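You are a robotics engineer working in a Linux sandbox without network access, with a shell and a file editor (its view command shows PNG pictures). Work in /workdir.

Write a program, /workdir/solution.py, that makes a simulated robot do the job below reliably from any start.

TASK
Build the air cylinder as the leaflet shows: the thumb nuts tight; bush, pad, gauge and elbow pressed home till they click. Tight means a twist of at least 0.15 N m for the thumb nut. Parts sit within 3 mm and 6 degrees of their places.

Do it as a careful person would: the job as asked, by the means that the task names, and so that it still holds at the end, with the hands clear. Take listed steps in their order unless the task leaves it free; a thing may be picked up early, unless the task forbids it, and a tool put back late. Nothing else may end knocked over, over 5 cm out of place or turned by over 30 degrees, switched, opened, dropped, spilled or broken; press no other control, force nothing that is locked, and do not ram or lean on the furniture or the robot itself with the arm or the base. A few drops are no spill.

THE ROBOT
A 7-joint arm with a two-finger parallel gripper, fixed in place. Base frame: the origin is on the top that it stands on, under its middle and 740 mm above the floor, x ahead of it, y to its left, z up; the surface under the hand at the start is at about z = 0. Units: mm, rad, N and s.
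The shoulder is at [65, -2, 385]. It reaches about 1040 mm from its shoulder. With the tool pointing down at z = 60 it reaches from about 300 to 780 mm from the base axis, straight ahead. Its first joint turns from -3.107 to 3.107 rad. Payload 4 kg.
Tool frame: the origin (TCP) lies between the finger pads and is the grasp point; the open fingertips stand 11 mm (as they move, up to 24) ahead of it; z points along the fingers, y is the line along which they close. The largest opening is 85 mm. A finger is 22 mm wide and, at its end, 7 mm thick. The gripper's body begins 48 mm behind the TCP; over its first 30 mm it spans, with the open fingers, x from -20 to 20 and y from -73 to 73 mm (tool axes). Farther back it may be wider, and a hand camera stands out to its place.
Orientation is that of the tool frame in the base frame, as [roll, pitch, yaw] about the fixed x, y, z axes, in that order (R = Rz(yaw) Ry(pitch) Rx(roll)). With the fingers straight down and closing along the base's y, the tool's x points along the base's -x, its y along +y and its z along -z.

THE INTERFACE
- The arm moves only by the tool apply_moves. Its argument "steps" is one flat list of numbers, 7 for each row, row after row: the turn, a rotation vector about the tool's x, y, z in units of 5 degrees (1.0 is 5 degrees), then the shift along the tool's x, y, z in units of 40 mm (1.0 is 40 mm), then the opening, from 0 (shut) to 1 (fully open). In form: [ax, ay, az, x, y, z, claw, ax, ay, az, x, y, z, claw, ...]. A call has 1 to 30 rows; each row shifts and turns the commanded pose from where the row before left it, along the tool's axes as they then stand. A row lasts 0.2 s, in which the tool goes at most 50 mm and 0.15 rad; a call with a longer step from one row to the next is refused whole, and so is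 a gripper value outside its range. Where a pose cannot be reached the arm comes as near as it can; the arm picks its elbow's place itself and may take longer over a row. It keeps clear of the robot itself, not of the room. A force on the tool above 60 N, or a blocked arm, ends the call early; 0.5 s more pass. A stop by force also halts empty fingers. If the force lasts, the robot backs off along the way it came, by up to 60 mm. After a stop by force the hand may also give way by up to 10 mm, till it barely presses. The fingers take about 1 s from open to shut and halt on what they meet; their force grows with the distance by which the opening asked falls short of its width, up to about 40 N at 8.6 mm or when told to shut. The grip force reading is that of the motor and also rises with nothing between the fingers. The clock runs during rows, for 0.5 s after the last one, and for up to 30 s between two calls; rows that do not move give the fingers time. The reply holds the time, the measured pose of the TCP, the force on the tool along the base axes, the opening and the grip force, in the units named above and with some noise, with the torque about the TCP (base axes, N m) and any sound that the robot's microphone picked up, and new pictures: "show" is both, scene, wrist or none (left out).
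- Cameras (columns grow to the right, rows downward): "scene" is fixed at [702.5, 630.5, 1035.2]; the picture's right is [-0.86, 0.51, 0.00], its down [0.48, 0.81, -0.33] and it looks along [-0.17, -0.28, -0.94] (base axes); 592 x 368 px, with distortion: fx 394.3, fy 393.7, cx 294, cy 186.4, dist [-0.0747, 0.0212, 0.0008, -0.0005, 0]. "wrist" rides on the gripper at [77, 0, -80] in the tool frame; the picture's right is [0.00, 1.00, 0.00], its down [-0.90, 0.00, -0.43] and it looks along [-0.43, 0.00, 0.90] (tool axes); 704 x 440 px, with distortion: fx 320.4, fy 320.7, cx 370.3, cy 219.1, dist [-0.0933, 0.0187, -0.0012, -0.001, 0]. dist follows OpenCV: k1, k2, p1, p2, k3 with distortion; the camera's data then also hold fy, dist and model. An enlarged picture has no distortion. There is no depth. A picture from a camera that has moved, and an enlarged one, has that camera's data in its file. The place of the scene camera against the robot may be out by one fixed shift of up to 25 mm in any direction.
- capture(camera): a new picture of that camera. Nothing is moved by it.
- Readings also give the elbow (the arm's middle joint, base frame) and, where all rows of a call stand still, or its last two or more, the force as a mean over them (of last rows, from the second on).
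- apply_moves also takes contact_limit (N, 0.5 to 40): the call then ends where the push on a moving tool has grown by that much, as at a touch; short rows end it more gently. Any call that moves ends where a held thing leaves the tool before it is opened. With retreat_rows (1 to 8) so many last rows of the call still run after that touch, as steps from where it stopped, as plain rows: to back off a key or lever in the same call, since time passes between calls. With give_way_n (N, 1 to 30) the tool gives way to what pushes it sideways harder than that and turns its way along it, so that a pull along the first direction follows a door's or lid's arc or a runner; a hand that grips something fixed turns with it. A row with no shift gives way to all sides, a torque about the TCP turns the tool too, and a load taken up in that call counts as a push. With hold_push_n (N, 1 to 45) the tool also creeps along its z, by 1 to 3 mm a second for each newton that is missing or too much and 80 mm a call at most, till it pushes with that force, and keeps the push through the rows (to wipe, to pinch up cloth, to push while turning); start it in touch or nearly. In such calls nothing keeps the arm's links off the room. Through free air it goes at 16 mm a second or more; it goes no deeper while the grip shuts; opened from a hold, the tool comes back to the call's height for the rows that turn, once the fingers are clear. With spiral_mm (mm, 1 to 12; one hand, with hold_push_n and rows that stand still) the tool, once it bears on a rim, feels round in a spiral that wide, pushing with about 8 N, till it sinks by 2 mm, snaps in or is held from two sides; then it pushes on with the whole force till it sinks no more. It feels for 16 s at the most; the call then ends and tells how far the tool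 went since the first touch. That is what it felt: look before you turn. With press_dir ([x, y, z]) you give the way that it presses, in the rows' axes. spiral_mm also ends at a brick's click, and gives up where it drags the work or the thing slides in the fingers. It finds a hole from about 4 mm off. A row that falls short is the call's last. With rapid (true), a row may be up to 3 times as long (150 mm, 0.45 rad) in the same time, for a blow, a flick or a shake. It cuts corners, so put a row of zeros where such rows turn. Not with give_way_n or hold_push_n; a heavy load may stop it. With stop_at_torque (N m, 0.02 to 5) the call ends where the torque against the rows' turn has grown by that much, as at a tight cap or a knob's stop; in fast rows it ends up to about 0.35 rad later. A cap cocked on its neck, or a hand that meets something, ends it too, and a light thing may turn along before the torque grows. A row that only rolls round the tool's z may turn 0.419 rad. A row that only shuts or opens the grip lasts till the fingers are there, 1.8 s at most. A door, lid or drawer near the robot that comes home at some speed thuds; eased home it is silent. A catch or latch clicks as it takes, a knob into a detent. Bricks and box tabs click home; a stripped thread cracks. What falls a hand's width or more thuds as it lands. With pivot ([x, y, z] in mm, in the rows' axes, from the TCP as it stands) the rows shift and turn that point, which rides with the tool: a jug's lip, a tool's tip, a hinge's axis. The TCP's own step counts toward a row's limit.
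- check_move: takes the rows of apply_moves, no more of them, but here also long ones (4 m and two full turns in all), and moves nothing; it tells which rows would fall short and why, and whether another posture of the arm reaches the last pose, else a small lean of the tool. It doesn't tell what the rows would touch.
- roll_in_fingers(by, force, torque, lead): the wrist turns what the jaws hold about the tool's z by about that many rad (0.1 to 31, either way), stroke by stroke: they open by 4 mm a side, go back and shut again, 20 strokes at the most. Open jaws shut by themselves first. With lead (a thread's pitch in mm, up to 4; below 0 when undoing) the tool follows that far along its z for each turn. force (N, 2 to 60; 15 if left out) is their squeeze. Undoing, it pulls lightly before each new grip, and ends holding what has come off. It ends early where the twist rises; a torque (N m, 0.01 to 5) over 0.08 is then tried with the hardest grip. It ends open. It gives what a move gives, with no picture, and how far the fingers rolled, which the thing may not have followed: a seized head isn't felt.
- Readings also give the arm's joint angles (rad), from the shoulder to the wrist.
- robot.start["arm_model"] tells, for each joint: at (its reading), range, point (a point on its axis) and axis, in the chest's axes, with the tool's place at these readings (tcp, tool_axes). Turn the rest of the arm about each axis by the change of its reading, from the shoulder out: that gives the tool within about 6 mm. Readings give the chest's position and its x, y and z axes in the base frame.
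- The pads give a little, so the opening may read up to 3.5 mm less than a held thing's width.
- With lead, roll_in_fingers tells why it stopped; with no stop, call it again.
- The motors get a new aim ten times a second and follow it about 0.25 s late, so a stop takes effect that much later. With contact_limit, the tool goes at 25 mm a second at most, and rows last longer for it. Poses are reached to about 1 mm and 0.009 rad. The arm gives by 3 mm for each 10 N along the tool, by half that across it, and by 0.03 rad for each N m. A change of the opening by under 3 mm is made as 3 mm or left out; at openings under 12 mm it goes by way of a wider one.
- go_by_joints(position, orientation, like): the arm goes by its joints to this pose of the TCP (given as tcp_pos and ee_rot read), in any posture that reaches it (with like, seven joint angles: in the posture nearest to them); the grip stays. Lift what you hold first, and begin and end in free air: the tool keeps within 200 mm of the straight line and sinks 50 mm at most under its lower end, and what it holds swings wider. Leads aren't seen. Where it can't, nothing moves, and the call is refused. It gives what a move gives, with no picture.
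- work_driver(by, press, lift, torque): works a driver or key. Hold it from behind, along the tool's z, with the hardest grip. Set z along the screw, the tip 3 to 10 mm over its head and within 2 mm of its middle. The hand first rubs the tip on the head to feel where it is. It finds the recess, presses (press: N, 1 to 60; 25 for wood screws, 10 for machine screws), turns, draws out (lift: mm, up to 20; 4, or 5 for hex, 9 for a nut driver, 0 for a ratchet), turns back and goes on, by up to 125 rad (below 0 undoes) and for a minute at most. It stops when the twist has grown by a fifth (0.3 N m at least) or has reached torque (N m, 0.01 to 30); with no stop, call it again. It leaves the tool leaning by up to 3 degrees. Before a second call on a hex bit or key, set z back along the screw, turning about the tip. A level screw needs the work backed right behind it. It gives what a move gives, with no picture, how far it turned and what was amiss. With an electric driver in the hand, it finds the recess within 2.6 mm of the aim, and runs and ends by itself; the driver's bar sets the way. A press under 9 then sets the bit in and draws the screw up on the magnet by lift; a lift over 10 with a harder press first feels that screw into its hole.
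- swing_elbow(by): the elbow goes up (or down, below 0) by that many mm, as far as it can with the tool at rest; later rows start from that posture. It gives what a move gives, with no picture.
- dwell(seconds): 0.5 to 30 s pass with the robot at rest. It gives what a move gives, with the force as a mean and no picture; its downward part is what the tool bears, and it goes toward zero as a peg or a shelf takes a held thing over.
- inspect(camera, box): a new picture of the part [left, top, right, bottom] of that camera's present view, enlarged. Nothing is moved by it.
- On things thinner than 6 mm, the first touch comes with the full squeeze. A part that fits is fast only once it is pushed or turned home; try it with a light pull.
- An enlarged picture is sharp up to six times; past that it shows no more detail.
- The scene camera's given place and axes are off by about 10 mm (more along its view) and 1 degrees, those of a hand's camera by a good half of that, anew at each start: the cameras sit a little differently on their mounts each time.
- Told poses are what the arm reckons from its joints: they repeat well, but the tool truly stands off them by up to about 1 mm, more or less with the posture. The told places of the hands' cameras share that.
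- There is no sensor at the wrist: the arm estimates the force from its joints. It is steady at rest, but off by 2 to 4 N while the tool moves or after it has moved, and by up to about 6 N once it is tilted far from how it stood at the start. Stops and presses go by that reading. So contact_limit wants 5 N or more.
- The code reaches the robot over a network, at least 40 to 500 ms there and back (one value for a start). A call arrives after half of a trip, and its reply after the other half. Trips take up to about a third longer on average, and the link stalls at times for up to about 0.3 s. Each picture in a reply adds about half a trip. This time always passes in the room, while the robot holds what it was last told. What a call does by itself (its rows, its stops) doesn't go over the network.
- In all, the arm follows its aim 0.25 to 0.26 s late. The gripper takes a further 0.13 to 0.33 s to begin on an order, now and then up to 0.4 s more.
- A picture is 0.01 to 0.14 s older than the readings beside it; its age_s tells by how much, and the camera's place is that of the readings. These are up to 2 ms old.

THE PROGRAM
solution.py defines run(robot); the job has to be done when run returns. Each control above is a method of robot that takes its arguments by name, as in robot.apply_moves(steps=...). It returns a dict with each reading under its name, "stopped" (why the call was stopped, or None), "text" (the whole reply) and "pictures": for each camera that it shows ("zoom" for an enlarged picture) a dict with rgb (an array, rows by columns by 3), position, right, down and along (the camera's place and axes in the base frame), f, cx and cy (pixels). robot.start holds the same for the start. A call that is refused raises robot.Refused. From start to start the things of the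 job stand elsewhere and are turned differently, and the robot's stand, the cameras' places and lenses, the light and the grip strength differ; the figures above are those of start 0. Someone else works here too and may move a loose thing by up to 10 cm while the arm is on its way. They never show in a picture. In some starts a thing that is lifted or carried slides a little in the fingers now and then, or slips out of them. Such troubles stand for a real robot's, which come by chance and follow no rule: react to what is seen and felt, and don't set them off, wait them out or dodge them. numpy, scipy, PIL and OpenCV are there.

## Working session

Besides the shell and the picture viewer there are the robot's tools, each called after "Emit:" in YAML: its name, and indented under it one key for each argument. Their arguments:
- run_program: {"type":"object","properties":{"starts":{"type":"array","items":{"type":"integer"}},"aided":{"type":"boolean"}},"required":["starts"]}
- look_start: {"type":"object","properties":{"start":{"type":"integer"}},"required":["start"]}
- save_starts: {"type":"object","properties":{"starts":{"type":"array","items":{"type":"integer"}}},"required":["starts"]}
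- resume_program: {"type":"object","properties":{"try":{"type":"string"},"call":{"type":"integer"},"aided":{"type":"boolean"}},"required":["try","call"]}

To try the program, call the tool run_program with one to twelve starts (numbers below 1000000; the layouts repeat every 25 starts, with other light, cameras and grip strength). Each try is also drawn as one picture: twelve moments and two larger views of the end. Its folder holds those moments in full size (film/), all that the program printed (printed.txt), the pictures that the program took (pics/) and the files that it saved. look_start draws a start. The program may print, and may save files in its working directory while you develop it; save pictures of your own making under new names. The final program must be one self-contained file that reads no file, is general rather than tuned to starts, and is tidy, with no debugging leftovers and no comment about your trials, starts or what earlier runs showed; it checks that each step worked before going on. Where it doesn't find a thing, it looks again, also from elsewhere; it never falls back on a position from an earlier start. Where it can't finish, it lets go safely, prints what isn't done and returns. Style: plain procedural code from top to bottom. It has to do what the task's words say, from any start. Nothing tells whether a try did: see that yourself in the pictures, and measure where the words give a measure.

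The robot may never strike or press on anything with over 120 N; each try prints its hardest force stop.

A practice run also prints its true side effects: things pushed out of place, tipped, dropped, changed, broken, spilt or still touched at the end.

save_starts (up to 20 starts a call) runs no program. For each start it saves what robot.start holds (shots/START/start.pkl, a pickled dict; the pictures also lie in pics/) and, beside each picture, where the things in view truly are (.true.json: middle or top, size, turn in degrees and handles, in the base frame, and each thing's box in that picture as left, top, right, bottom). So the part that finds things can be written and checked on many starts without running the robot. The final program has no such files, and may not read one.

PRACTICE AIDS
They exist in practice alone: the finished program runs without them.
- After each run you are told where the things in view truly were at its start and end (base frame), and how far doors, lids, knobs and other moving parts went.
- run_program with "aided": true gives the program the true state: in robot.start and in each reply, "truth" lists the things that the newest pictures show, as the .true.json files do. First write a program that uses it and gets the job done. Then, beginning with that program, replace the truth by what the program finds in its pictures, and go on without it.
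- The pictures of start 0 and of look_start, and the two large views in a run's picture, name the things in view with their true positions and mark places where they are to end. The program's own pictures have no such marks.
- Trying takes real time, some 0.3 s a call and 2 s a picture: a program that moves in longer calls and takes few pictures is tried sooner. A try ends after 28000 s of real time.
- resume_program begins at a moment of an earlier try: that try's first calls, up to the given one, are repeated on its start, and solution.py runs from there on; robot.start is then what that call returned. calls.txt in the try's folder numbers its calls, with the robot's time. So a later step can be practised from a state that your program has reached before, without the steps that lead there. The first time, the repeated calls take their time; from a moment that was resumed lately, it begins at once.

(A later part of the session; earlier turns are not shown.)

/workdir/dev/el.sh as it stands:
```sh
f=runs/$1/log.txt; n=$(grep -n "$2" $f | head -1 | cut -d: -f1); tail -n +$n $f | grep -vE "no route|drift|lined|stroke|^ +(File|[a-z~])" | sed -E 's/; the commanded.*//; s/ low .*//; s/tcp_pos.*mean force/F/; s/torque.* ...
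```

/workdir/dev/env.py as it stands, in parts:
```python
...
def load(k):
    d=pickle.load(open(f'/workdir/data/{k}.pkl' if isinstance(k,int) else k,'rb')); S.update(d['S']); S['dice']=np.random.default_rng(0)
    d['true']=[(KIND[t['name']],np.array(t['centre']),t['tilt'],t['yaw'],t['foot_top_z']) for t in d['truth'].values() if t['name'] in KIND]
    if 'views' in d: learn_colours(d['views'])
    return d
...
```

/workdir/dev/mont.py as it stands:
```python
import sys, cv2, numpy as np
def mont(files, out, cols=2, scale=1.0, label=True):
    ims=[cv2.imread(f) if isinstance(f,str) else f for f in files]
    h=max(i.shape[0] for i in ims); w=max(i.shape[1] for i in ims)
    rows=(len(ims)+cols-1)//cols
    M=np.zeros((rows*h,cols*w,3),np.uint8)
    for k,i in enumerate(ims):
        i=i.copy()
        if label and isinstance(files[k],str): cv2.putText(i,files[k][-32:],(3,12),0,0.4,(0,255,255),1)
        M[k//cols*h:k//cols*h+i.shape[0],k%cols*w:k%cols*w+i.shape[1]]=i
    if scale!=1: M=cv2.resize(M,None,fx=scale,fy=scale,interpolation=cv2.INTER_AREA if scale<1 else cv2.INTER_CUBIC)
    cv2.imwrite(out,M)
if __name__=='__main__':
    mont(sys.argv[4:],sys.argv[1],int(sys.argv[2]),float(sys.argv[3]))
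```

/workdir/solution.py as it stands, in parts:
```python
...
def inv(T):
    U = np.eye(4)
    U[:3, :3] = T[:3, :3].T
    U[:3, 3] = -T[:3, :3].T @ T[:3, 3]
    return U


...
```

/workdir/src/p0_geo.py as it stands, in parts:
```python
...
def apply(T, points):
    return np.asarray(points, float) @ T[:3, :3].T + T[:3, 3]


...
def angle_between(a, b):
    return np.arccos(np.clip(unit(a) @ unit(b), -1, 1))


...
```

```bash
cd /workdir && cat src/p3_see.py
```

```text
# ---------------------------------------------------------------- pictures

# Mean and spread of log(red / green), log(blue / green) and log(brightness), all taken against the table's green.
COLOURS = dict(
    table=[(0, 0, -0.05), (0.04, 0.04, 0.28)], board=[(0.25, 0.14, -0.13), (0.04, 0.04, 0.2)],
    steel=[(0.2, 0.05, 0.3), (0.06, 0.06, 0.35)], white=[(0.18, 0.12, 0.72), (0.05, 0.05, 0.18)],
    black=[(0.18, 0.03, -0.75), (0.08, 0.09, 0.42)], blue=[(-0.17, 0.6, 0), (0.12, 0.15, 0.42)],
    orange=[(0.73, -0.54, 0.42), (0.12, 0.2, 0.35)], red=[(1.02, 0, 0.2), (0.24, 0.08, 0.4)],
    brass=[(0.32, -0.34, 0), (0.13, 0.18, 0.6)], glass=[(0.08, 0.12, -0.05), (0.06, 0.045, 0.2)],
    wire=[(0.18, 0.06, 0.14), (0.05, 0.06, 0.3)])
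NAMES = list(COLOURS)
UNSEEN = 64 ** 3
SIGHT = np.array([0, -0.2, 0.98])


def camera_pose(shot):
    u, _, v = np.linalg.svd(np.c_[shot['right'], shot['down'], shot['along']])
    T = np.eye(4)
    T[:3, :3], T[:3, 3] = u @ v, shot['position']
    return T


def camera(view):
    return view['tool'] @ S['mount']


def project(view, P):
    return P[..., :2] / P[..., 2:] * view['f'] + view['centre']


def picture(point, size):
    """An enlarged picture, about size mm high, round a point."""
    lens, P = S['lens'], apply(inv(S['tool'] @ S['mount']), point)
    x = P[:2] / P[2]
    u, v = x * (1 + lens['dist'][0] * (x @ x) + lens['dist'][1] * (x @ x) ** 2) * lens['f'] + (lens['cx'], lens['cy'])
    rows, columns = lens['rgb'].shape[:2]
    high = np.clip(size * lens['f'] / P[2], rows / 6, rows)
    wide = high * columns / rows
    left, top = np.clip(u - wide / 2, 0, columns - wide), np.clip(v - high / 2, 0, rows - high)
    shot = call('inspect', camera='wrist', box=[int(n) for n in (left, top, left + wide, top + high)])['pictures']['zoom']
    return dict(tool=camera_pose(shot) @ inv(S['told mount']), rgb=shot['rgb'], f=shot['f'],
                centre=np.array([shot['cx'], shot['cy']]), scale=shot['f'] / P[2], width=S['width'])


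def look_from(point, wish, distance, roll=None):
    """Puts the camera about that far from the point, as near to the wished direction and wrist roll as it can."""
    roll = 0.7 * S['joints'][6] if roll is None else roll
    sight = S['mount'][:3, :3] @ unit(SIGHT)
    ways = [unit(wish)] + [np.sin(a) * out + np.cos(a) * Z for a in (0.12, 0.3, 0.5, 0.7, 0.9) for out in circle(12)]
    choices = sorted(itertools.product(ways, (1, 1.25, 1.6)), key=lambda c: angle_between(c[0], wish) + c[1])
    boxes, points, tries = load_boxes(), obstacles(point), 0
    for way, farther in choices:
        eye = point + way * distance * farther
        ray = placed(swing(Z, -way), eye)
        if gap(ray, np.array([[(-5, -5, 0), (5, 5, distance * farther - 70)]]), points) < 3:
            continue
        poses = [swing(-Z, -way) @ spin(Z, yaw) @ DOWN @ swing(sight, Z) for yaw in np.arange(16) * PI / 8]
        poses = [placed(R, eye - R[:3, :3] @ S['mount'][:3, 3]) for R in poses]
        poses = [(T, r) for T, strain, r in zip(poses, *postures(poses)) if strain < 0.1 and abs(r) < 2.8]
        for T, _ in sorted(poses, key=lambda c: abs(c[1] - roll) + angle_between(c[0][:3, 2], -Z)):
            if clearance(T, boxes, points) > 25:
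                tries += 1
                if tries == 7 and 'fixture' in S:
                    straighten_arm()
                if tries > 20 or travel(T, rest=2):
                    return tries <= 20
    return False


def learn_colours(views):
    """Tabulates, for every pixel colour, how much likelier each paint is than the table or a board."""
    rgb = np.vstack([v['rgb'][::3, ::3].reshape(-1, 3) for v in views]) + 8.0
    hue = np.log(rgb[:, [0, 2]] / rgb[:, 1:2])
    green = (hue.sum(1) < -0.19) & (hue[:, 0] < 0.04) & (hue[:, 1] > -0.45) & (rgb[:, 1] > 50)
    if green.mean() < 0.03:
        return False
    levels = np.arange(64) * 4 + 9.5
    c = np.log(np.stack(np.meshgrid(levels, levels, levels, indexing='ij'), -1).reshape(-1, 3)
               / np.median(rgb[green], 0)).astype(np.float32)
    c = np.c_[c[:, 0] - c[:, 1], c[:, 2] - c[:, 1], c.max(1)]
    likely = {name: np.exp(-0.5 * (((c - mean) / spread_) ** 2).sum(1)) / np.prod(spread_)
              for name, (mean, spread_) in COLOURS.items()}
    ground = (likely['table'] + likely['board']) / 2 + 4
    odds = np.array([np.log((likely[name] + 0.15 * ground) / ground).clip(None, 2.5) for name in NAMES])
    S['odds'] = np.c_[odds, np.zeros(len(NAMES))].astype(np.float16)
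    return True


def hand_shape(view):
    return moved([block('black', *box) for box in hand_boxes(view['width'])[:10]], view['tool'])


def coarse(view):
    """A picture as searches use it: colour codes with the fingers blanked, and blurred edge directions."""
    if 'coarse' not in view:
        shrink = min(1.0, 2.0 / view['scale'])
        rgb = cv2.resize(view['rgb'], None, fx=shrink, fy=shrink, interpolation=cv2.INTER_AREA)
        small = dict(f=view['f'] * shrink, centre=(view['centre'] + 0.5) * shrink - 0.5)
        smooth = cv2.GaussianBlur(rgb.astype(np.float32), (0, 0), 0.7)
        code = (smooth / 4).astype(np.int32) @ np.array([4096, 64, 1], np.int32)
        dx, dy = (cv2.Sobel(np.log(smooth + 25), -1, *d) / 8 for d in ((1, 0), (0, 1)))
        edges = np.stack([(dx * dx - dy * dy).sum(2), 2 * (dx * dy).sum(2)], -1)
        edges /= np.linalg.norm(edges, axis=2, keepdims=True) + 0.002
        blank = np.zeros(code.shape, np.uint8)
        for box in hand_boxes(view['width'])[:8]:
            P = apply(inv(S['mount']), list(itertools.product(*(box + [[-2], [2]]).T)))
            P[:, 2] = P[:, 2].clip(5)
            cv2.fillConvexPoly(blank, cv2.convexHull(project(small, P).astype(np.int32)), 1)
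        blank[[0, -1]], blank[:, [0, -1]] = 1, 1
        code[blank > 0], edges[blank > 0] = UNSEEN, 0
        view['coarse'] = dict(small, code=code, edges=cv2.GaussianBlur(edges, (0, 0), 1.3).astype(np.float16))
    return view['coarse']


def pixels(small, P):
    """Rows and columns of points in the camera's frame; what falls outside lands on the blank border."""
    rows, columns = small['code'].shape
    depth = small['f'] / P[..., 2].clip(1)
    return ((P[..., 1] * depth + small['centre'][1] + 0.5).clip(0, rows - 1).astype(np.int32),
            (P[..., 0] * depth + small['centre'][0] + 0.5).clip(0, columns - 1).astype(np.int32))


# ---------------------------------------------------------------- matching shapes to pictures

def sphere(count):
    z, a = 1 - (2 * np.arange(count) + 1) / count, np.arange(count) * 2.39996
    return np.c_[np.sqrt(1 - z * z) * np.cos(a), np.sqrt(1 - z * z) * np.sin(a), z]


ASPECTS = sphere(240)


def aspect(kind, number):
    """Samples of what a thing shows from one side: surface point, paint, edge point and direction, point beside it."""
    if ('skin', kind) not in S:
        S['skin', kind] = skin(SHAPES[kind], 4 if kind == 'fixture' else 2)
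    if ('aspect', kind, number) not in S:
        shape, eye, count = SHAPES[kind], 600 * ASPECTS[number], 160 if kind == 'fixture' else 56
        points, normals, owner = S['skin', kind]
        share = (normals @ ASPECTS[number]).clip(0)
        share[share > 0] *= ~hidden(shape, (points + 0.2 * normals)[share > 0], eye)
        picks = np.searchsorted(np.cumsum(share) / share.sum(), (np.arange(count) + 0.5) / count)
        edge, along = outline(shape, eye, 2)
        k = np.linspace(0, len(edge) - 1, count).astype(int)
        paints = [NAMES.index(shape[i]['colour']) for i in owner[picks]]
        flat = swing(Z, ASPECTS[number])[:3, :3]
        round_about = points[picks, None] + np.vstack([r * circle(7) for r in (5, 9, 14)]) @ flat.T
        apart = cKDTree(points @ flat[:, :2]).query(round_about @ flat[:, :2])[0]
        beside = round_about[np.arange(count), abs(apart - 4.5).argmin(1)]
        beside[apart.max(1) < 3] = beside[apart.max(1).argmax()]
        S['aspect', kind, number] = np.c_[points[picks], paints, edge[k], along[k], beside].astype(np.float32)
    return S['aspect', kind, number]


def match(kind, poses, views):
    """How well the pictures agree with the thing at each of many poses: by colour, and by edges."""
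    colour, edge, weight = np.zeros((3, len(poses)))
    for view in views:
        small, C = coarse(view), (inv(camera(view)) @ poses).astype(np.float32)
        k = np.flatnonzero(small['code'][pixels(small, C[:, :3, :3] @ middle(kind) + C[:, :3, 3])] != UNSEEN)
        if not len(k):
            continue
        R, t = C[k, :3, :3], C[k, None, :3, 3]
        numbers, which = np.unique((-(t @ R)[:, 0] @ ASPECTS.T).argmax(1), return_inverse=True)
        samples = np.array([aspect(kind, n) for n in numbers])[which]
        R = R.transpose(0, 2, 1)
        code, beside = (small['code'][pixels(small, samples[..., i:i + 3] @ R + t)] for i in (0, 10))
        paint, P, D = samples[..., 3].astype(int), samples[..., 4:7] @ R + t, samples[..., 7:10] @ R
        du, dv = (D[..., i] * P[..., 2] - P[..., i] * D[..., 2] for i in (0, 1))
        e = small['edges'][pixels(small, P)].astype(np.float32)
        colour[k] += (S['odds'][paint, code].astype(np.float32) - 0.7 * S['odds'][paint, beside].astype(np.float32).clip(0)).mean(1)
        edge[k] += ((e[..., 0] * (dv * dv - du * du) - e[..., 1] * 2 * du * dv) / (du * du + dv * dv + 1e-6)).mean(1)
        weight[k] += (code != UNSEEN).mean(1)
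    return colour / (weight + 0.4), edge / (weight + 0.4)


def merit(kind, poses, views):
    colour, edge = match(kind, poses, views)
    return 0.25 * colour + edge


def height(kind):
    return max(s['outer'][-1, 0] for s in SHAPES[kind])


def middle(kind):
    return Z * min(25, height(kind) / 2)


def climb(kind, poses, views, shift, turn, rounds=8, brood=24):
    """Improves each pose by ever smaller random changes; returns the poses, best first, and their merits."""
    for size in np.geomspace(1, 0.12, rounds):
        young = np.repeat(poses, brood, 0)
        change = S['dice'].normal(size=(len(young), 6)) * size * np.r_[shift, turn]
        change[::brood] = 0
        centre = young[:, :3, :3] @ middle(kind) + young[:, :3, 3]
        young[:, :3, :3] = turns(change[:, 3:]) @ young[:, :3, :3]
        young[:, :3, 3] = centre + change[:, :3] - young[:, :3, :3] @ middle(kind)
        merits = merit(kind, young, views).reshape(-1, brood)
        poses = young[np.arange(len(poses)) * brood + merits.argmax(1)]
    order = np.argsort(-merits.max(1))
    return poses[order], merits.max(1)[order]


def measure(view, shape, T, span, screens=()):
    """Finds the shape's edges in a picture within span mm of where the pose T puts them.

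    Gives points of the shape, the planes through the camera on which they were seen, and weights."""
    C = inv(camera(view)) @ T
    step = max(1.0, 3 / view['scale'])
    P, D = outline(shape, inv(C)[:3, 3], step, moved([*hand_shape(view), *screens], inv(T)))
    seen = apply(C, P)
    uv = project(view, seen)
    k = (uv > 4).all(1) & (uv < np.array(view['rgb'].shape[1::-1]) - 5).all(1) & (seen[:, 2] > 20)
    if k.sum() < 8:
        return None
    P, uv = P[k], uv[k]
    along = unit(project(view, apply(C, P + 0.1 * D[k])) - uv)
    across = along[:, ::-1] * [1, -1]
    span = max(1.5, span * view['f'] / seen[k, 2].mean())
    t = np.arange(-int(span) - 3, int(span) + 4.0)
    smooth = cv2.GaussianBlur(view['rgb'].astype(np.float32), (0, 0), 0.8)
    spots = uv[:, None] + t[:, None] * across[:, None]
    line = sum(cv2.remap(smooth, (spots + s * along[:, None]).astype(np.float32), None, cv2.INTER_LINEAR,
                         borderMode=cv2.BORDER_REPLICATE) for s in (-1.5, 0, 1.5)) / 3
    slope = np.linalg.norm(line[:, 2:] - line[:, :-2], axis=2) / 2
    a, b, c, t = slope[:, :-2], slope[:, 1:-1], slope[:, 2:], t[2:-2]
    appeal = np.where((b >= a) & (b > c), np.sqrt(b), 0) * np.exp(-0.7 * (t / span) ** 2)
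    best = np.arange(len(uv)), appeal.argmax(1)
    a, b, c = a[best], b[best], c[best]
    uv = uv + (t[best[1]] + np.clip(0.5 * (a - c) / (a - 2 * b + c - 1e-6), -0.5, 0.5))[:, None] * across
    planes = unit(np.cross(np.c_[uv - view['centre'], np.full(len(uv), view['f'])], np.c_[along, np.zeros(len(uv))]))
    return dict(view=view, points=P, planes=planes, weights=(appeal[best] > 0) * b * b / (b * b + 12),
                trust=step / 5 / max(0.12, 0.35 / view['scale']) ** 2)


def solve(found, T, prior, pivot, slack, tolerance, with_mount=False):
    """The pose that best explains measured edges, held to the prior pose by a slack in shift and turn."""
    stiffness = 1 / np.r_[slack, [10, 10, 20, 0.03, 0.03, 0.03] if with_mount else [1e-6] * 6] ** 2
    for _ in range(4):
        centre = apply(T, pivot)
        H = np.diag(stiffness)
        g = stiffness * np.r_[centre - apply(prior, pivot), turn_of(T @ inv(prior)), np.zeros(6)]
        for m in found:
            eye, P = camera(m['view']), apply(T, m['points'])
            seen, N = apply(inv(eye), P), m['planes'] @ eye[:3, :3].T
            m['miss'] = (m['planes'] * seen).sum(1)
            J = np.c_[N, np.cross(P - centre, N), -m['planes'], np.cross(m['planes'], seen)]
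            w = m['weights'] * m['trust'] / (1 + (m['miss'] / tolerance) ** 2) ** 2
            H, g = H + J.T @ (J * w[:, None]), g + J.T @ (w * m['miss'])
        x = -np.linalg.solve(H, g)
        T = frame(centre + x[:3], x[3:6]) @ frame(-centre) @ T
        if with_mount:
            S['mount'] = S['mount'] @ frame(x[6:9], x[9:])
    return T


def fit(views, shape, T, slack, pivot=(0, 0, 0), spans=(2.5, 1.5, 0.8, 0.5), screens=(), prior=None):
    """Refines a pose on the edges; also tells what share of the outline lies on one."""
    prior = T if prior is None else prior
    for span in spans:
        found = [m for m in (measure(view, shape, T, span, screens) for view in views) if m]
        if not found:
            return T, 0.0
        T = solve(found, T, prior, pivot, slack, max(0.4, 0.7 * span))
    return T, np.concatenate([m['weights'] * (abs(m['miss']) < max(0.45, 0.9 / m['view']['scale'])) for m in found]).mean()
```

```bash
cd /workdir && cat src/p4_find.py; sed -n 1,200p start0/pics/000_wrist.json | head -30
```

```text
# ---------------------------------------------------------------- finding the fixture

def ground_points(view, rows, columns, level):
    """Where pixels of a coarse picture lie, if they show something at that height."""
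    small, eye = coarse(view), camera(view)
    rays = np.c_[np.c_[columns, rows] - small['centre'], np.full(len(rows), small['f'])] @ eye[:3, :3].T
    return eye[:3, 3] + rays * ((level - eye[2, 3]) / rays[:, 2].clip(None, -1))[:, None]


def spot_fixture(view):
    """Searches one picture for the fixture; returns its pose and how well the edges agree."""
    steel = S['odds'][NAMES.index('steel')][coarse(view)['code']].astype(np.float32)
    spots = ground_points(view, *np.nonzero(cv2.blur(steel, (25, 25)) > -0.2), 30)
    spots = np.unique(np.round(spots[:, :2] / 9), axis=0) * 9
    if len(spots) < 4:
        return np.eye(4), 0.0
    best = []
    for yaw in np.arange(20) * PI / 20:
        poses = np.tile(spin(Z, yaw), (len(spots), 1, 1))
        poses[:, :2, 3] = spots
        best += list(poses[np.argsort(-merit('fixture', poses, [view]))[:2]])
    poses, _ = climb('fixture', np.array(best), [view], (5, 5, 5), (0, 0, 0.08), rounds=10)
    return max((fit([view], SHAPES['fixture'], T, (9, 9, 15, 0.01, 0.01, 0.1)) for T in poses[:3]), key=lambda f: f[1])


def find_fixture(scene):
    """Looks round the middle of the scene camera's view till the fixture is seen."""
    centre = scene['position'] - scene['along'] * scene['position'][2] / scene['along'][2]
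    eye = centre + 500 * unit(Z - scene['along'])
    for offset in [np.zeros(3), *230 * circle(6)]:
        point = centre + offset
        if look_from(point, eye - point, np.linalg.norm(eye - point)):
            view = picture(point, 460)
            if learn_colours([view]):
                T, agreement = spot_fixture(view)
                note('fixture', T[:3, 3], agreement)
                if agreement > 0.5:
                    return T
    raise RuntimeError('the fixture was not found')


def calibrate(T):
    """Measures the fixture from all round, which also gives the camera's true place on the hand."""
    found, shape = [], SHAPES['fixture']
    for roll, way in zip((-2, -2, 0, 0, 2, 2)[::1 if S['joints'][6] < 0 else -1], circle(6)[[0, 3, 1, 4, 2, 5]]):
        point = apply(T, (0, 0, 40))
        if not look_from(point, Z + 0.4 * way, 330, roll):
            continue
        view = picture(point, 230)
        start = np.array([T] * 6)
        guess = climb('fixture', start, [view], (3, 3, 5) if len(found) > 2 else (7, 7, 9), (0, 0, 0.02), 12)[0][0]
        own, agreement = fit([view], shape, guess, (9, 9, 15, 0.01, 0.01, 0.05))
        note('view', own[:3, 3], agreement)
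        if agreement > 0.4:
            found.append(measure(view, shape, own, 0.6))
            for tolerance in (30, 10, 3, 1, 0.5) if len(found) > 2 else ():
                T = solve(found, T, upright(T), (0, 0, 0), (30, 30, 30, 1e-3, 1e-3, 0.1), tolerance, with_mount=True)
            T = T if len(found) > 2 else upright(own)
    if len(found) < 4:
        raise RuntimeError('the fixture could not be measured')
    return upright(T), [m['view'] for m in found]


def upright(T):
    return frame(T[:3, 3], Z * heading(T[:3, 0]))


def facing_leaflet(T, scene):
    """Of the fixture's two ways round, the one that has the white leaflet behind it in the scene picture."""
    face = np.array([(x, 245 + 0.4 * z, z) for x in range(-180, 181, 20) for z in range(10, 200, 20)])
    lens = dict(f=scene['f'], centre=(scene['cx'], scene['cy']))

    def whiteness(U):
        uv = project(lens, apply(inv(camera_pose(scene)) @ U, face)).astype(np.float32)
        return cv2.remap(scene['rgb'], uv[None], None, cv2.INTER_NEAREST).min(2).mean()

    note('white', whiteness(T), whiteness(T @ spin(Z, PI)))
    return max(T, T @ spin(Z, PI), key=whiteness)


def facing_ports(T, views):
    """Of the fixture's two ways round, the one with the narrower port on the left."""
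    ports = [s for s in SHAPES['fixture'] if s['colour'] == 'black']

    def agreement(U):
        return fit(views, ports, U, [1e-3] * 6, spans=(0.6,), screens=moved(SHAPES['fixture'], U))[1]

    note('ports', agreement(T), agreement(T @ spin(Z, PI)))
    return T @ spin(Z, PI) if agreement(T @ spin(Z, PI)) > agreement(T) + 0.15 else T


def furnish(T):
    """Notes the fixture's pose, and with it the leaflet and the wall behind it."""
    wall = [(x, 400, z) for x in range(-900, 900, 30) for z in range(0, 900, 30)]
    S['fixture'], S['room'] = T, np.vstack([skin(STAND, 12)[0], apply(T, np.vstack([skin(LEAFLET, 14)[0], wall]))])


# ---------------------------------------------------------------- finding the parts

def survey(skew=0.0):
    """Pictures of the whole work area, each patch of it from two sides."""
    T, views = S['fixture'], []
    patches = [(x, y) for y, xs in ((-190, (-390, -130, 130, 390)), (110, (390, 130, -130, -390))) for x in xs]
    for (x, y), side in itertools.product(patches, (0, 1)):
        point = apply(T, (x, y, 0))
        wish = T[:3, :3] @ (Z + 0.4 * spin(Z, skew + (-0.5, -2.6)[side])[:3, 0])
        if np.linalg.norm(point) > 140 and look_from(point, wish, 470):
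            views.append(picture(point, 340))
    return views


def paint_odds(points, views):
    """For each paint, its mean odds at the points over the pictures; and how many pictures show each point."""
    total, count = np.zeros((len(NAMES), len(points)), np.float32), np.zeros(len(points))
    for view in views:
        code = coarse(view)['code'][pixels(coarse(view), apply(inv(camera(view)), points))]
        k = np.flatnonzero(code != UNSEEN)
        total[:, k] += S['odds'][:, code[k]]
        count[k] += 1
    return total / count.clip(1), count


def floor_plan(centre, radius):
    """A 4 mm grid over the work area, as far as it lies within a radius of a centre."""
    xs, ys = np.arange(-540, 540, 4.0), np.arange(-380, 340, 4.0)
    x, y, _ = apply(inv(S['fixture']), centre)
    plan = np.stack(np.meshgrid(xs[abs(xs - x) < radius], ys[abs(ys - y) < radius], 0, indexing='ij'), -1)[:, :, 0]
    return apply(S['fixture'], plan)


def spots(views, centre, radius):
    """Places where something stands out from the table and the boards, and by how much each paint does there."""
    plan, found = floor_plan(centre, radius), []
    for level in (6, 16, 26):
        points = plan.reshape(-1, 3) + level * Z
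        odds, count = paint_odds(points, views)
        odds = (odds * count / (count + 0.4)).reshape(-1, *plan.shape[:2]).astype(np.float32)
        odds = np.array([cv2.blur(o, (2, 2)) - cv2.blur(o.clip(0), (25, 25)) for o in odds]).reshape(len(NAMES), -1)
        k = odds[2:].max(0) > 0.1
        for s in moved([*LEAFLET, *SHAPES['fixture'][1:4]], S['fixture']):
            k &= ~inside(s, apply(inv(s['pose']), points), -4)
        found.append(np.c_[points[k], odds.T[k]])
    return np.vstack(found)


def rest_poses(kind, count):
    """Random ways in which the thing may stand or lie, on the table or on a board."""
    dice = S['dice']
    yaw, tilt, roll = dice.uniform(0, (2 * PI, PI, 2 * PI), (count, 3)).T
    usual = dice.random(count) < 0.75
    tilt[usual], roll[usual] = np.radians(dice.choice(RESTS[kind], usual.sum())), dice.choice([0, PI], usual.sum())
    poses = np.tile(np.eye(4), (count, 1, 1))
    poses[:, :3, :3] = turns(np.outer(yaw, Z)) @ turns(np.outer(tilt, Y)) @ turns(np.outer(roll, Z))
    poses[:, 2, 3] = dice.choice([0, 0, 9], count) - (poses[:, 2, :3] @ cloud(kind)[::3].T).min(1)
    return poses


def guesses(kind, views, places, effort):
    """The best of many random poses that put a painted piece of the part where that paint was seen."""
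    points, _, owner = skin(SHAPES[kind][:3 if kind == 'piston' else None], 3)
    paints = np.array([NAMES.index(s['colour']) for s in SHAPES[kind]])[owner]
    best, count = [], effort * (1200 if kind == 'piston' else 400)
    for paint in np.unique(paints):
        odds, surface = places[:, 3 + paint], points[paints == paint]
        free = odds > 0.1
        for _ in range((30 // len(np.unique(paints)) + 5) * min(effort, 2)):
            if not free.any():
                break
            peak = places[np.flatnonzero(free)[odds[free].argmax()], :3]
            near = free & (np.linalg.norm(places[:, :2] - peak[:2], axis=1) < 25)
            free &= ~near
            poses = rest_poses(kind, count)
            anchors = S['dice'].choice(places[near, :3], count, p=odds[near] ** 2 / (odds[near] ** 2).sum())
            pieces = S['dice'].choice(surface, (count, 8)) @ poses[:, :3, :3].transpose(0, 2, 1)
            level = abs(pieces[..., 2] + poses[:, 2, 3:] - anchors[:, 2:]).argmin(1)
            poses[:, :2, 3] = (anchors - pieces[np.arange(count), level])[:, :2]
            best += list(poses[np.argsort(-merit(kind, poses, facing(views, peak)[:3]))[:6 * effort]])
    return np.array(best).reshape(-1, 4, 4)


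def search(kind, views, places, effort=1):
    """Likely poses of a part among the places, best first, each with a score."""
    poses, found = guesses(kind, views, places, effort), []
    if not len(poses):
        return []
    poses, _ = climb(kind, poses[np.argsort(-merit(kind, poses, views))[:100]], views, (4, 4, 2), [0.25] * 3, 5, 16)
    for T, value in zip(*climb(kind, poses[:30], views, (2, 2, 2), [0.25] * 3, 10, 20)):
        twin = any(overlap(kind, T, kind, U) and abs((inv(T) @ U)[:3, :3].diagonal() - 1)[2 * (kind != 'elbow'):].max() < 0.1 for _, U in found)
        if value > 0.3 and -4 < apply(T, cloud(kind))[:, 2].min() < 14 and not twin and len(found) < 12:
            found.append(rate(kind, T, views))
    return sorted(found, key=lambda f: -f[0])


def rate(kind, T, views):
    """Refines a part's pose and scores it; a part that is really there scores over 1."""
    views = facing(views, apply(T, middle(kind)))
    T, agreement = fit(views, SHAPES[kind], T, (2, 2, 2, 0.1, 0.1, 0.1), middle(kind))
    return merit(kind, T[None], views)[0] + agreement * (1 if len(views) > 1 else 0.4), T


def facing(views, point):
    """The pictures that show a point."""
    return [v for v in views if coarse(v)['code'][pixels(coarse(v), apply(inv(camera(v)), point))] != UNSEEN]


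def overlap(kind, T, other, U):
    """Whether two things would take up the same room."""
    if np.linalg.norm(apply(T, middle(kind)) - apply(U, middle(other))) > 130:
        return False
    return any(np.any([inside(dict(s, bore=None), apply(inv(B @ s['pose']) @ A, cloud(a)), -0.5)
                       for s in SHAPES[b]], 0).mean() > 0.2 for a, A, b, B in ((kind, T, other, U), (other, U, kind, T)))


def take_stock(views):
    """Finds all the parts that are still loose, and maps what else stands on the table."""
    places = spots(views, S['fixture'][:3, 3], 999)
    S['things'] = [t for t in S['things'] if t['fitted']]
    wanted, offers = list(ORDER), []
    for thing in S['things'][1:]:
        wanted.remove(thing['kind'])
    for kind in dict.fromkeys(wanted):
        found = search(kind, views, places)
        if sum(score > 1.3 for score, _ in found) < wanted.count(kind):
            found += search(kind, views, places, 3)
        offers += [(score, kind, T) for score, T in found if not any(
            other == kind and overlap(kind, T, kind, U) for other, U in S['mistaken'])]
    for score, kind, T in sorted(offers, key=lambda offer: -offer[0]):
        if score > 0.8 and kind in wanted and not any(overlap(kind, T, t['kind'], t['pose']) for t in S['things']):
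            S['things'].append(dict(kind=kind, pose=T, fitted=False))
            wanted.remove(kind)
            note('stock', kind, score, apply(T, middle(kind)), np.degrees(angle_between(T[:3, 2], Z)))
    map_clutter(views)


def ground_classes(view):
    """Each pixel as table (0), board (1), something else (2), something pale (3) or of no account (4)."""
    small = coarse(view)
    table, board, steel = (S['odds'][NAMES.index(name)][small['code']] for name in ('table', 'board', 'steel'))
    grey = (small['code'] // 64 % 64).astype(np.uint8)
    bright = grey > 1.25 * cv2.medianBlur(grey, 31) + 1
    classes = np.select([small['code'] == UNSEEN, (steel > -0.5) | bright, table > -0.7, board > -0.9], [4, 3, 0, 1], 2)
    classes = classes.astype(np.uint8)
    known = [s for t in S['things'] for s in moved(SHAPES[t['kind']], t['pose'])] + STAND
    for s in known:
        if len(s['outer']) > 1:
            P = apply(inv(camera(view)) @ s['pose'], skin([dict(s, pose=np.eye(4))], 1 + np.ptp(bounds(s)) / 12)[0])
            if P[:, 2].min() > 30:
                hull = cv2.convexHull(project(small, P).astype(np.int32))
                cv2.polylines(cv2.fillConvexPoly(classes, hull, 4), [hull], True, 4, 9)
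    return classes


def map_clutter(views):
    """Notes points on the boards and on whatever no picture sees past, and the places where the table is bare."""
    plan, classes = floor_plan(S['fixture'][:3, 3], 999), [ground_classes(view) for view in views]

    def votes(points):
        seen = [c[pixels(coarse(v), apply(inv(camera(v)), points))] for v, c in zip(views, classes)]
        return [(np.array(seen) == number).sum(0) for number in range(4)]

    def tidy(mask, operation, size):
        return cv2.morphologyEx(mask.astype(np.uint8), operation, np.ones((size, size))) > 0

    table, *others = votes(plan + 9 * Z)
    bare = tidy(table >= sum(others), cv2.MORPH_CLOSE, 3) & tidy(table > 0, cv2.MORPH_CLOSE, 15)
    heights = np.uint16(9) * tidy(tidy(sum(others) > 4 * table, cv2.MORPH_OPEN, 5), cv2.MORPH_CLOSE, 7)
    standing, levels = np.ones(heights.shape, bool), [*range(14, 50, 4), *range(50, 290, 8)]
    for level in levels:
        table, board, other, pale = votes(plan + level * Z)
        standing &= other + pale >= np.maximum(2 * (table + board) + (2 if level <= 50 else 0), 5 * table)
        if level == 50:
            by_wall = apply(inv(S['fixture']), plan)[..., 1] > 150
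            standing = tidy(tidy(standing & by_wall & (pale > other), cv2.MORPH_OPEN, 3), cv2.MORPH_CLOSE, 31)
        heights[standing] = level
    sunk = cv2.erode(heights, np.ones((3, 3)))
    S['clutter'] = np.vstack([plan[(heights == z) | (heights > z) & (sunk < z)] + z * Z for z in [9, *levels]])
    S['bare'] = plan[tidy(bare, cv2.MORPH_ERODE, 21)]


{"position": [122.8, 415.1, 422.8], "right": [-0.0002, 1.0, -0.0008], "down": [0.9025, 0.0005, 0.4307], "along": [0.4307, -0.0007, -0.9025], "f": 320.4, "cx": 370.3, "cy": 219.1, "fy": 320.7, "dist": [-0.0933, 0.0187, -0.0012, -0.001, 0], "model": "radial", "age_s": 0.038}
```

```bash
cd /workdir && for k in 0 2 9 3; do echo == $k; grep -E "lined|lowered|spiral|plan |load |TROUBLE" runs/029_start$k/log.txt | sed -E 's/ +/ /g; s/tcp_pos.*//' | cut -c1-150 | head -24; done
```

```text
== 0
[55 162s] plan seat 1.33 [15, 15]
[66 188s] load gauge 0.74 0.76 shift [-0.7 0.4 0.1] turn [0.1 0.7 0. ] w 35.50
[67 190s] lined [ 0.1 -0.1 0.3] F [-0.7 1.2 -1.6]
[68 192s] lowered to 28.33 of 19 off [-0.2 -0.4] F [-0.7 0.9 -1.1]
[71 195s] load gauge 0.75 0.74 shift [ 0.1 0. -0.1] turn [-0. 0.1 0. ] w 35.50
[72 197s] lined [ 0.3 -0.1 0.1] F [-0.8 2.1 -1.4]
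[73 199s] lowered to 21.75 of 19 off [ 0.1 -0.8] F [-1.2 -0.3 4. ]
[91 238s] plan bench 2.34 [16, 11]
[100 266s] load elbow 0.65 0.66 shift [-0.8 1.1 0.8] turn [-0.2 1.5 0.7] w 26.80
[111 286s] plan seat 5.48 [62, 30]
[124 319s] load elbow 0.72 0.66 shift [-0.1 1. -0.7] turn [ 0.3 4.4 -0.5] w 26.80
[127 324s] lined [ 0.1 0.5 -0.3] F [-1.7 1.9 0.8]
[128 325s] lowered to 31.14 of 19 off [0.2 0.3] F [-1.9 1.3 1.9]
[133 331s] load elbow 0.70 0.70 shift [-0.1 0.1 0.1] turn [ 0.2 -0.3 -0.2] w 26.80
[136 336s] lined [ 0.4 -0.2 -0.5] F [-1. 1.1 -0.2]
[137 338s] lowered to 31.49 of 19 off [ 1.2 -0.2] F [-0.5 1.2 0.4]
[138 346s] spiral to 21.21 off [-1. 0.3] 
== 2
[56 142s] plan seat 1.21 [0, 0]
[68 162s] load gauge 0.84 0.79 shift [-1.3 -0.2 0.8] turn [ 0.2 -0.1 0. ] w 35.70
[71 165s] lined [-0.1 0.5 0.1] F [ 1.1 -0.2 -0.1]
[72 167s] lowered to 29.22 of 19 off [0.5 0.2] F [0.5 0.2 1.1]
[77 171s] load gauge 0.81 0.81 shift [-0.1 -0. 0.1] turn [ 0.2 -0.1 -0. ] w 35.70
[80 174s] lined [ 0.4 -0.4 0.3] F [-0.1 0.2 -0.8]
[81 176s] lowered to 29.37 of 19 off [0.7 0.1] F [-0.6 0.3 0.7]
[82 184s] spiral to 20.66 off [-2.2 0.1] 
[101 214s] plan bench 1.97 [12, 4]
[110 243s] load elbow 0.86 0.78 shift [-0.7 -0.3 0.8] turn [-0.1 -6.9 0.2] w 37.10
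[122 260s] plan bench 1.61 [7, 4]
[131 272s] load elbow 0.83 0.80 shift [-0.5 -0.2 0.2] turn [ 0.3 -3.8 0. ] w 36.80
[140 285s] plan seat 6.14 [63, 30]
[154 315s] load elbow 0.79 0.69 shift [ 0.7 0.5 -1.9] turn [ 0.4 1.6 -0.4] w 26.70
[156 318s] lined [0.2 0.3 0. ] F [ 0.1 -1.1 -0.9]
[157 319s] lowered to 32.50 of 19 off [0.5 0.4] F [ 0.1 -0.8 -1. ]
[162 323s] load elbow 0.74 0.72 shift [-0.9 0.1 1.1] turn [ 0.4 1.3 -0.3] w 26.70
[165 326s] lined [-0.8 0.5 0.8] F [ 0.4 -1.1 -0.8]
[166 328s] lowered to 30.28 of 19 off [-0.5 -0. ] F [ 0.2 0.4 -1.2]
[167 330s] spiral to 21.33 off [-0.3 0.2] 
== 9
[56 150s] plan seat 1.52 [15, 15]
[69 181s] load gauge 0.73 0.73 shift [0.1 0.2 1.2] turn [ 0.1 -0.9 -0. ] w 35.60
[72 185s] lined [ 0.3 -0.6 0. ] F [ 0.9 0.4 -1.4]
[73 188s] lowered to 21.76 of 19 off [ 1.3 -1.1] F [ 0.8 -0.6 1. ]
[92 229s] plan bench 4.48 [60, 26]
[104 262s] plan bench 5.94 [30, 59]
[114 283s] load elbow 0.68 0.64 shift [-1.1 0.6 3.4] turn [-0.2 -4.2 0. ] w 10.10
[126 307s] plan bench 1.87 [10, 4]
[135 322s] load elbow 0.72 0.70 shift [ 2.5 0.2 -3.1] turn [-0.2 3.2 -0.4] w 37.20
[144 338s] plan port 11.12 [31, 60]
[156 365s] load elbow 0.65 0.64 shift [0. 0.8 1.2] turn [-0.2 -2.4 -0. ] w 26.30
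[157 367s] lined [ 0.4 -0.5 -0.2] F [0.3 0.2 1.6]
[158 369s] lowered to 22.82 of 19 off [ 0.1 -0.7] F [0.1 0.8 3.4]
[166 386s] plan bench 4.02 [64, 34]
[176 418s] load elbow 0.63 0.60 shift [-0.3 1. 0.6] turn [-0.1 0.3 -0.1] w 27.20
[186 437s] plan port 10.29 [46, 45]
[192 454s] plan port 10.31 [46, 45]
[198 471s] plan port 10.38 [48, 45]
[204 488s] plan port 10.38 [48, 45]
[210 505s] plan port 10.32 [46, 45]
[216 522s] plan port 10.39 [48, 45]
[223 542s] plan port 10.35 [48, 45]
[229 559s] plan port 10.40 [48, 45]
[235 576s] plan port 10.35 [48, 45]
== 3
[57 137s] plan seat 2.13 [30, 30]
[66 156s] TROUBLE the gauge slipped out of the fingers
[74 170s] plan seat 1.53 [15, 15]
[86 202s] load gauge 0.76 0.76 shift [-1.4 -0.4 -0. ] turn [-0.3 -0.5 0. ] w 36.00
[89 205s] lined [0.3 0. 0. ] F [-0.1 -1.6 -0.8]
[90 206s] lowered to 30.34 of 19 off [0.4 0.1] F [-1.1 -1.1 -0.8]
[95 210s] load gauge 0.78 0.77 shift [-0. -0. 0.] turn [-0. 0. 0.] w 36.00
[98 213s] lined [ 0.2 0.3 -0.7] F [-1.1 0.1 -1. ]
[99 215s] lowered to 21.74 of 19 off [ 0.4 -1.2] F [ 0.7 -0.8 1.8]
[118 249s] plan bench 3.44 [30, 30]
[128 274s] load elbow 0.76 0.62 shift [-0.9 -0.3 2. ] turn [0.1 1.3 0. ] w 9.90
[140 292s] plan bench 4.51 [30, 56]
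[151 309s] plan bench 5.69 [29, 59]
[160 326s] load elbow 0.64 0.52 shift [-1. 0.2 -1.1] turn [-0. 0.5 0. ] w 9.90
[171 343s] plan bench 1.62 [11, 4]
[181 356s] load elbow 0.72 0.71 shift [ 1.8 -0.4 -3.8] turn [-0.4 3.2 -0.1] w 37.10
[191 369s] plan port 11.42 [33, 60]
[201 388s] load elbow 0.68 0.71 shift [-2.6 0.2 1.9] turn [-0.2 -1.3 0.2] w 26.50
[202 389s] lined [-0.1 -0. -0.2] F [1.4 1.1 0.4]
[203 390s] lowered to 28.39 of 19 off [-0.8 0.5] F [-0.2 0.8 0.9]
[206 392s] load elbow 0.75 0.78 shift [-0.2 0. 0.1] turn [-0.1 0. 0.1] w 26.50
[209 395s] lined [-0.3 -0. -0.3] F [0.7 0.9 1.1]
[211 400s] TROUBLE the elbow slipped out of the fingers
[238 450s] load spring 0.72 0.72 shift [-0.3 -0.2 0.1] turn [ 0.1 -0.2 -0. ] w 32.00
```

```bash
cd /workdir && cat > /tmp/a.py <<'E'
exec(open('/workdir/dev/env.py').read())
import re
for run in sorted(glob.glob('runs/029*')):
    fs=sorted(glob.glob(run+'/load*.pkl'),key=lambda f:int(re.findall(r'\d+',f)[-1]))
    dn=glob.glob(run+'/done_gauge*.pkl')
    if not dn: continue
    d=pickle.load(open(dn[0],'rb')); F=d['S']['fixture']; g=np.array(d['truth']['small gauge']['centre'])
    print(run, 'seated gauge in my fixture frame',apply(inv(F),g), [k for k in d['truth'] if 'fix' in str(k) or 'base' in str(k)])
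    for f in fs:
        d=pickle.load(open(f,'rb'))
        if d['kind']!='gauge': continue
        t=d['truth']['small gauge']; T=d['S']['tool']@d['found']
        print('   ',f.split('/')[-1],'est mid',apply(inv(F),apply(T,(0,0,17.1))),'true',apply(inv(F),t['centre']),'tilt',t['tilt'],'est tilt',np.degrees(angle_between(T[:3,2],Z)).round(1))
E
python3 /tmp/a.py; grep drift runs/029_start2/log.txt | head
```

```text
runs/029_start0 seated gauge in my fixture frame [-75.94  -0.    37.19] []
    load66.pkl est mid [-75.28   0.22  54.  ] true [-75.94  -0.    54.19] tilt 1 est tilt 0.2
    load71.pkl est mid [-76.6    0.05  54.25] true [-76.94  -0.    53.19] tilt 0 est tilt 0.5
runs/029_start10 seated gauge in my fixture frame [-76.27   0.27  36.98] []
    load128.pkl est mid [-74.91  -0.61  54.26] true [-76.27  -0.73  53.98] tilt 1 est tilt 0.7
runs/029_start11 seated gauge in my fixture frame [-76.23  -0.45  37.41] []
    load70.pkl est mid [  52.27 -380.74   43.17] true [  52.02 -380.03   43.41] tilt 90 est tilt 92.4
    load94.pkl est mid [-79.65   1.07  52.78] true [-72.22  -1.43  51.41] tilt 0 est tilt 1.8
    load103.pkl est mid [-76.35   1.01  54.39] true [-68.22  -1.42  53.41] tilt 1 est tilt 0.9
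    load111.pkl est mid [-78.04   0.35  54.56] true [-68.22  -2.42  53.41] tilt 1 est tilt 1.4
    load120.pkl est mid [-68.86  -1.57  53.49] true [-66.22  -2.41  54.41] tilt 1 est tilt 0.7
runs/029_start13 seated gauge in my fixture frame [-74.33  -0.36  37.04] []
    load80.pkl est mid [-75.57   0.86  54.25] true [-75.33  -0.35  53.04] tilt 0 est tilt 2.3
runs/029_start19 seated gauge in my fixture frame [-75.5   -0.08  37.34] []
    load99.pkl est mid [-74.85   0.29  54.19] true [-74.5   -0.08  53.34] tilt 0 est tilt 0.3
    load106.pkl est mid [-76.03  -0.34  54.18] true [-76.5   -0.08  53.34] tilt 1 est tilt 0.7
runs/029_start2 seated gauge in my fixture frame [-75.77   0.01  37.13] []
    load68.pkl est mid [-75.28  -0.08  52.57] true [-76.77   0.01  53.13] tilt 1 est tilt 0.4
    load77.pkl est mid [-76.3    0.15  53.67] true [-77.77   1.01  54.13] tilt 1 est tilt 0.7
runs/029_start3 seated gauge in my fixture frame [-76.57  -0.02  37.08] []
    load86.pkl est mid [-74.6   -0.77  54.77] true [-75.87   0.69  54.08] tilt 0 est tilt 0.8
    load95.pkl est mid [-74.86  -0.34  54.45] true [-75.87   0.69  54.08] tilt 0 est tilt 0.6
runs/029_start5 seated gauge in my fixture frame [-76.77  -0.24  37.72] []
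    load81.pkl est mid [  10.81 -376.05   41.46] true [  10.35 -376.21   42.72] tilt 90 est tilt 91.4
    load106.pkl est mid [-78.33   0.21  54.14] true [-76.77  -0.24  53.72] tilt 1 est tilt 0.9
    load113.pkl est mid [-76.9    0.1   54.02] true [-74.77  -1.23  53.72] tilt 2 est tilt 0.5
runs/029_start9 seated gauge in my fixture frame [-74.94   0.87  37.33] []
    load69.pkl est mid [-75.22  -0.28  52.66] true [-76.36   0.87  53.33] tilt 1 est tilt 0.7
[68 162s] drift [0.5 0.2 0.5] 0.69
[77 171s] drift [0.5 0.1 0.4] 0.64
[154 315s] drift [-0.   0.2 -0.5] 0.57
[162 323s] drift [ 0.1  0.1 -0.2] 0.58
```

```bash
cd /workdir && sh dev/el.sh 029_start11 "plan" 60 140; cat dev/j3.py | head -40
```

```text
[60 173s] plan bench 3.58 [45, 45]
[62 181s] pick gauge agree 0.59 merit 0.28 shift [-0.8 0.2 0.1] open 50
[65 186s] gripped 35.30 of 36 off [ 0.2 -0. 0.1] 33.80
[70 198s] load gauge 0.48 0.67 shift [ 0. 0.5 -0.3] turn [-1.1 -2.3 -0.7] w 35.30
[81 216s] locate gauge 104 [1.33, 1.3, 0.93, 0.81]
[81 216s] at [ 465.9 -118.2 17.7] tilt 90
[81 216s] plan seat 2.99 [45, 45]
[84 226s] pick gauge agree 0.72 merit 0.46 shift [-0.2 0.1 -0.3] open 50
[87 231s] gripped 35.30 of 36 off [-0.5 0.3 -0. ] 33.80
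[94 249s] load gauge 0.43 0.64 shift [ 3.6 -0. -1.2] turn [0.2 1.5 0.8] w 35.30
[98 254s] lowered to 31.45 of 19 off [0.1 0.1] F [-2.2 4. 1.6]
[103 258s] load gauge 0.62 0.60 shift [ 0.3 0.3 -0.3] turn [ 0.1 0.3 -0.1] w 35.30
[106 261s] lowered to 31.49 of 19 off [-0.1 0.1] F [-1. 2.9 0.2]
[107 278s] spiral to 31.25 off [-0.5 0.4] F: [-1.83, 3.04, 7.84] the tool went since the first touch: [-0.6, 0.2, -0.2]
[111 281s] load gauge 0.66 0.69 shift [ 1.2 -0.1 -1.3] turn [-0. 1.4 0.1] w 35.30
[115 286s] lowered to 31.31 of 19 off [ 0.4 -0.2] F [-1.4 1.8 1.2]
[116 303s] spiral to 31.12 off [ 0.3 -1.2] F: [-2.19, 2.97, 7.78] the tool went since the first touch: [0.0, -0.8, -0.1]
[120 306s] load gauge 0.53 0.70 shift [-4.2 0.2 5.8] turn [ 0.3 -0.4 -0.1] w 35.30
[123 309s] lowered to 30.15 of 19 off [-0. 1.] F [-1. 3.1 -0.2]
[124 317s] < apply_moves stopped in row 3: it sank and bears again, or is held from two sides
[124 317s] spiral to 21.85 off [-3.6 -0.1] F: [-1.45, 2.42, 7.16] the tool went since the first touch: [-4.7, -0.8, -8.8] stopped in row 3: 
[132 330s] touch [-0.4 0.1 0.1] [-0.2 1.1 2.7] room 7.88 slant 0
[133 334s] pressed [-0.2 0.2 -1.4] F: [-5.58, -5.72, 37.88] heard: snap
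[140 346s] check gauge 2 1.77 [-0.2 -0.5 1.3] [0.1 0.3 1.5]
[144 355s] locate elbow 107 [1.22, 1.15, 0.85, 0.77]
[144 355s] at [790. 257.2 10.5] tilt 91.74
[144 355s] plan port 8.65 [33, 60]
[147 368s] pick elbow agree 0.68 merit 0.55 shift [-0.5 0. 0.1] open 42
[150 373s] gripped 26.60 of 28 off [ 0.4 -0.6 -0.3] 33.90
[157 385s] load elbow 0.63 0.66 shift [0.7 1.2 0.1] turn [-0.6 0.3 0.5] w 26.60
[161 390s] lowered to 21.68 of 19 off [ 0.3 -0.9] F [1.1 0.2 3.7]
[168 401s] locate elbow 107 [1.33]
[168 401s] at [496.5 277. 22. ] tilt 3.45
[168 401s] plan seat 3.23 [30, 30]
[171 414s] pick elbow agree 0.47 merit 0.46 shift [-0.3 -0.9 0.3] open 42
[174 418s] gripped 27.40 of 28 off [0.2 0.2 0.3] 32.90
[179 426s] load elbow 0.56 0.66 shift [0. 1.2 2.5] turn [ 1.4 5.2 -0.8] w 27.40
[181 429s] lowered to 29.74 of 19 off [-0.1 -0.2] F [0.6 0.7 0.8]
[186 433s] load elbow 0.68 0.66 shift [ 0.5 0.2 -1. ] turn [ 0.2 -5. -0.3] w 27.40
[188 436s] lowered to 22.20 of 19 off [ 1. -0.9] F [ 0.2 -0.1 2.9]
[195 445s] check elbow 2 1.23 [ 0.2 -1.1 0. ] [-3. -0. 0.8]
[200 456s] touch [ 0.9 -0. -0.4] [-1.3 1.1 1.5] room 3.80 slant 0
[201 460s] pressed [ 1.3 0.2 -1.7] F: [-9.76, -4.54, 36.77] heard: snap
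[207 468s] check elbow 2 1.21 [ 0.3 -1.1 1.4] [-2.9 0.3 -0.1]
[207 468s] end real 762.40 cpu 61.03
exec(open('/workdir/dev/env.py').read())
run=sys.argv[1]; ims=[]
for f in sorted(glob.glob(f'/workdir/runs/{run}/load*.pkl'),key=lambda f:int(f.split('load')[-1][:-4])):
    d=state(run,f.split('/')[-1][:-4]); kind,grip=d['kind'],d['grip']; own=dict(d['views'][0],tool=np.eye(4))
    pivot = apply(inv(grip), Z * (fingertip(S['width']) - 6))
    T,a=fit([own], SHAPES[kind], grip, (2, 0.2, 1.5, 0.004, 0.05, 0.1 if kind == 'cap' else 0.004), pivot)
    print(f.split('/')[-1],kind,round(a,2),apply(T, pivot) - apply(grip, pivot), np.degrees(turn_of(T @ inv(grip))))
    if kind in sys.argv[2:]: ims.append(crop(own,[(SHAPES[kind],T)],apply(T,Z*height(kind)/2),np.ptp(cloud(kind),axis=0).max()*1.7,380,2.0))
if ims: mont(ims,'/tmp/m.png',4)
```

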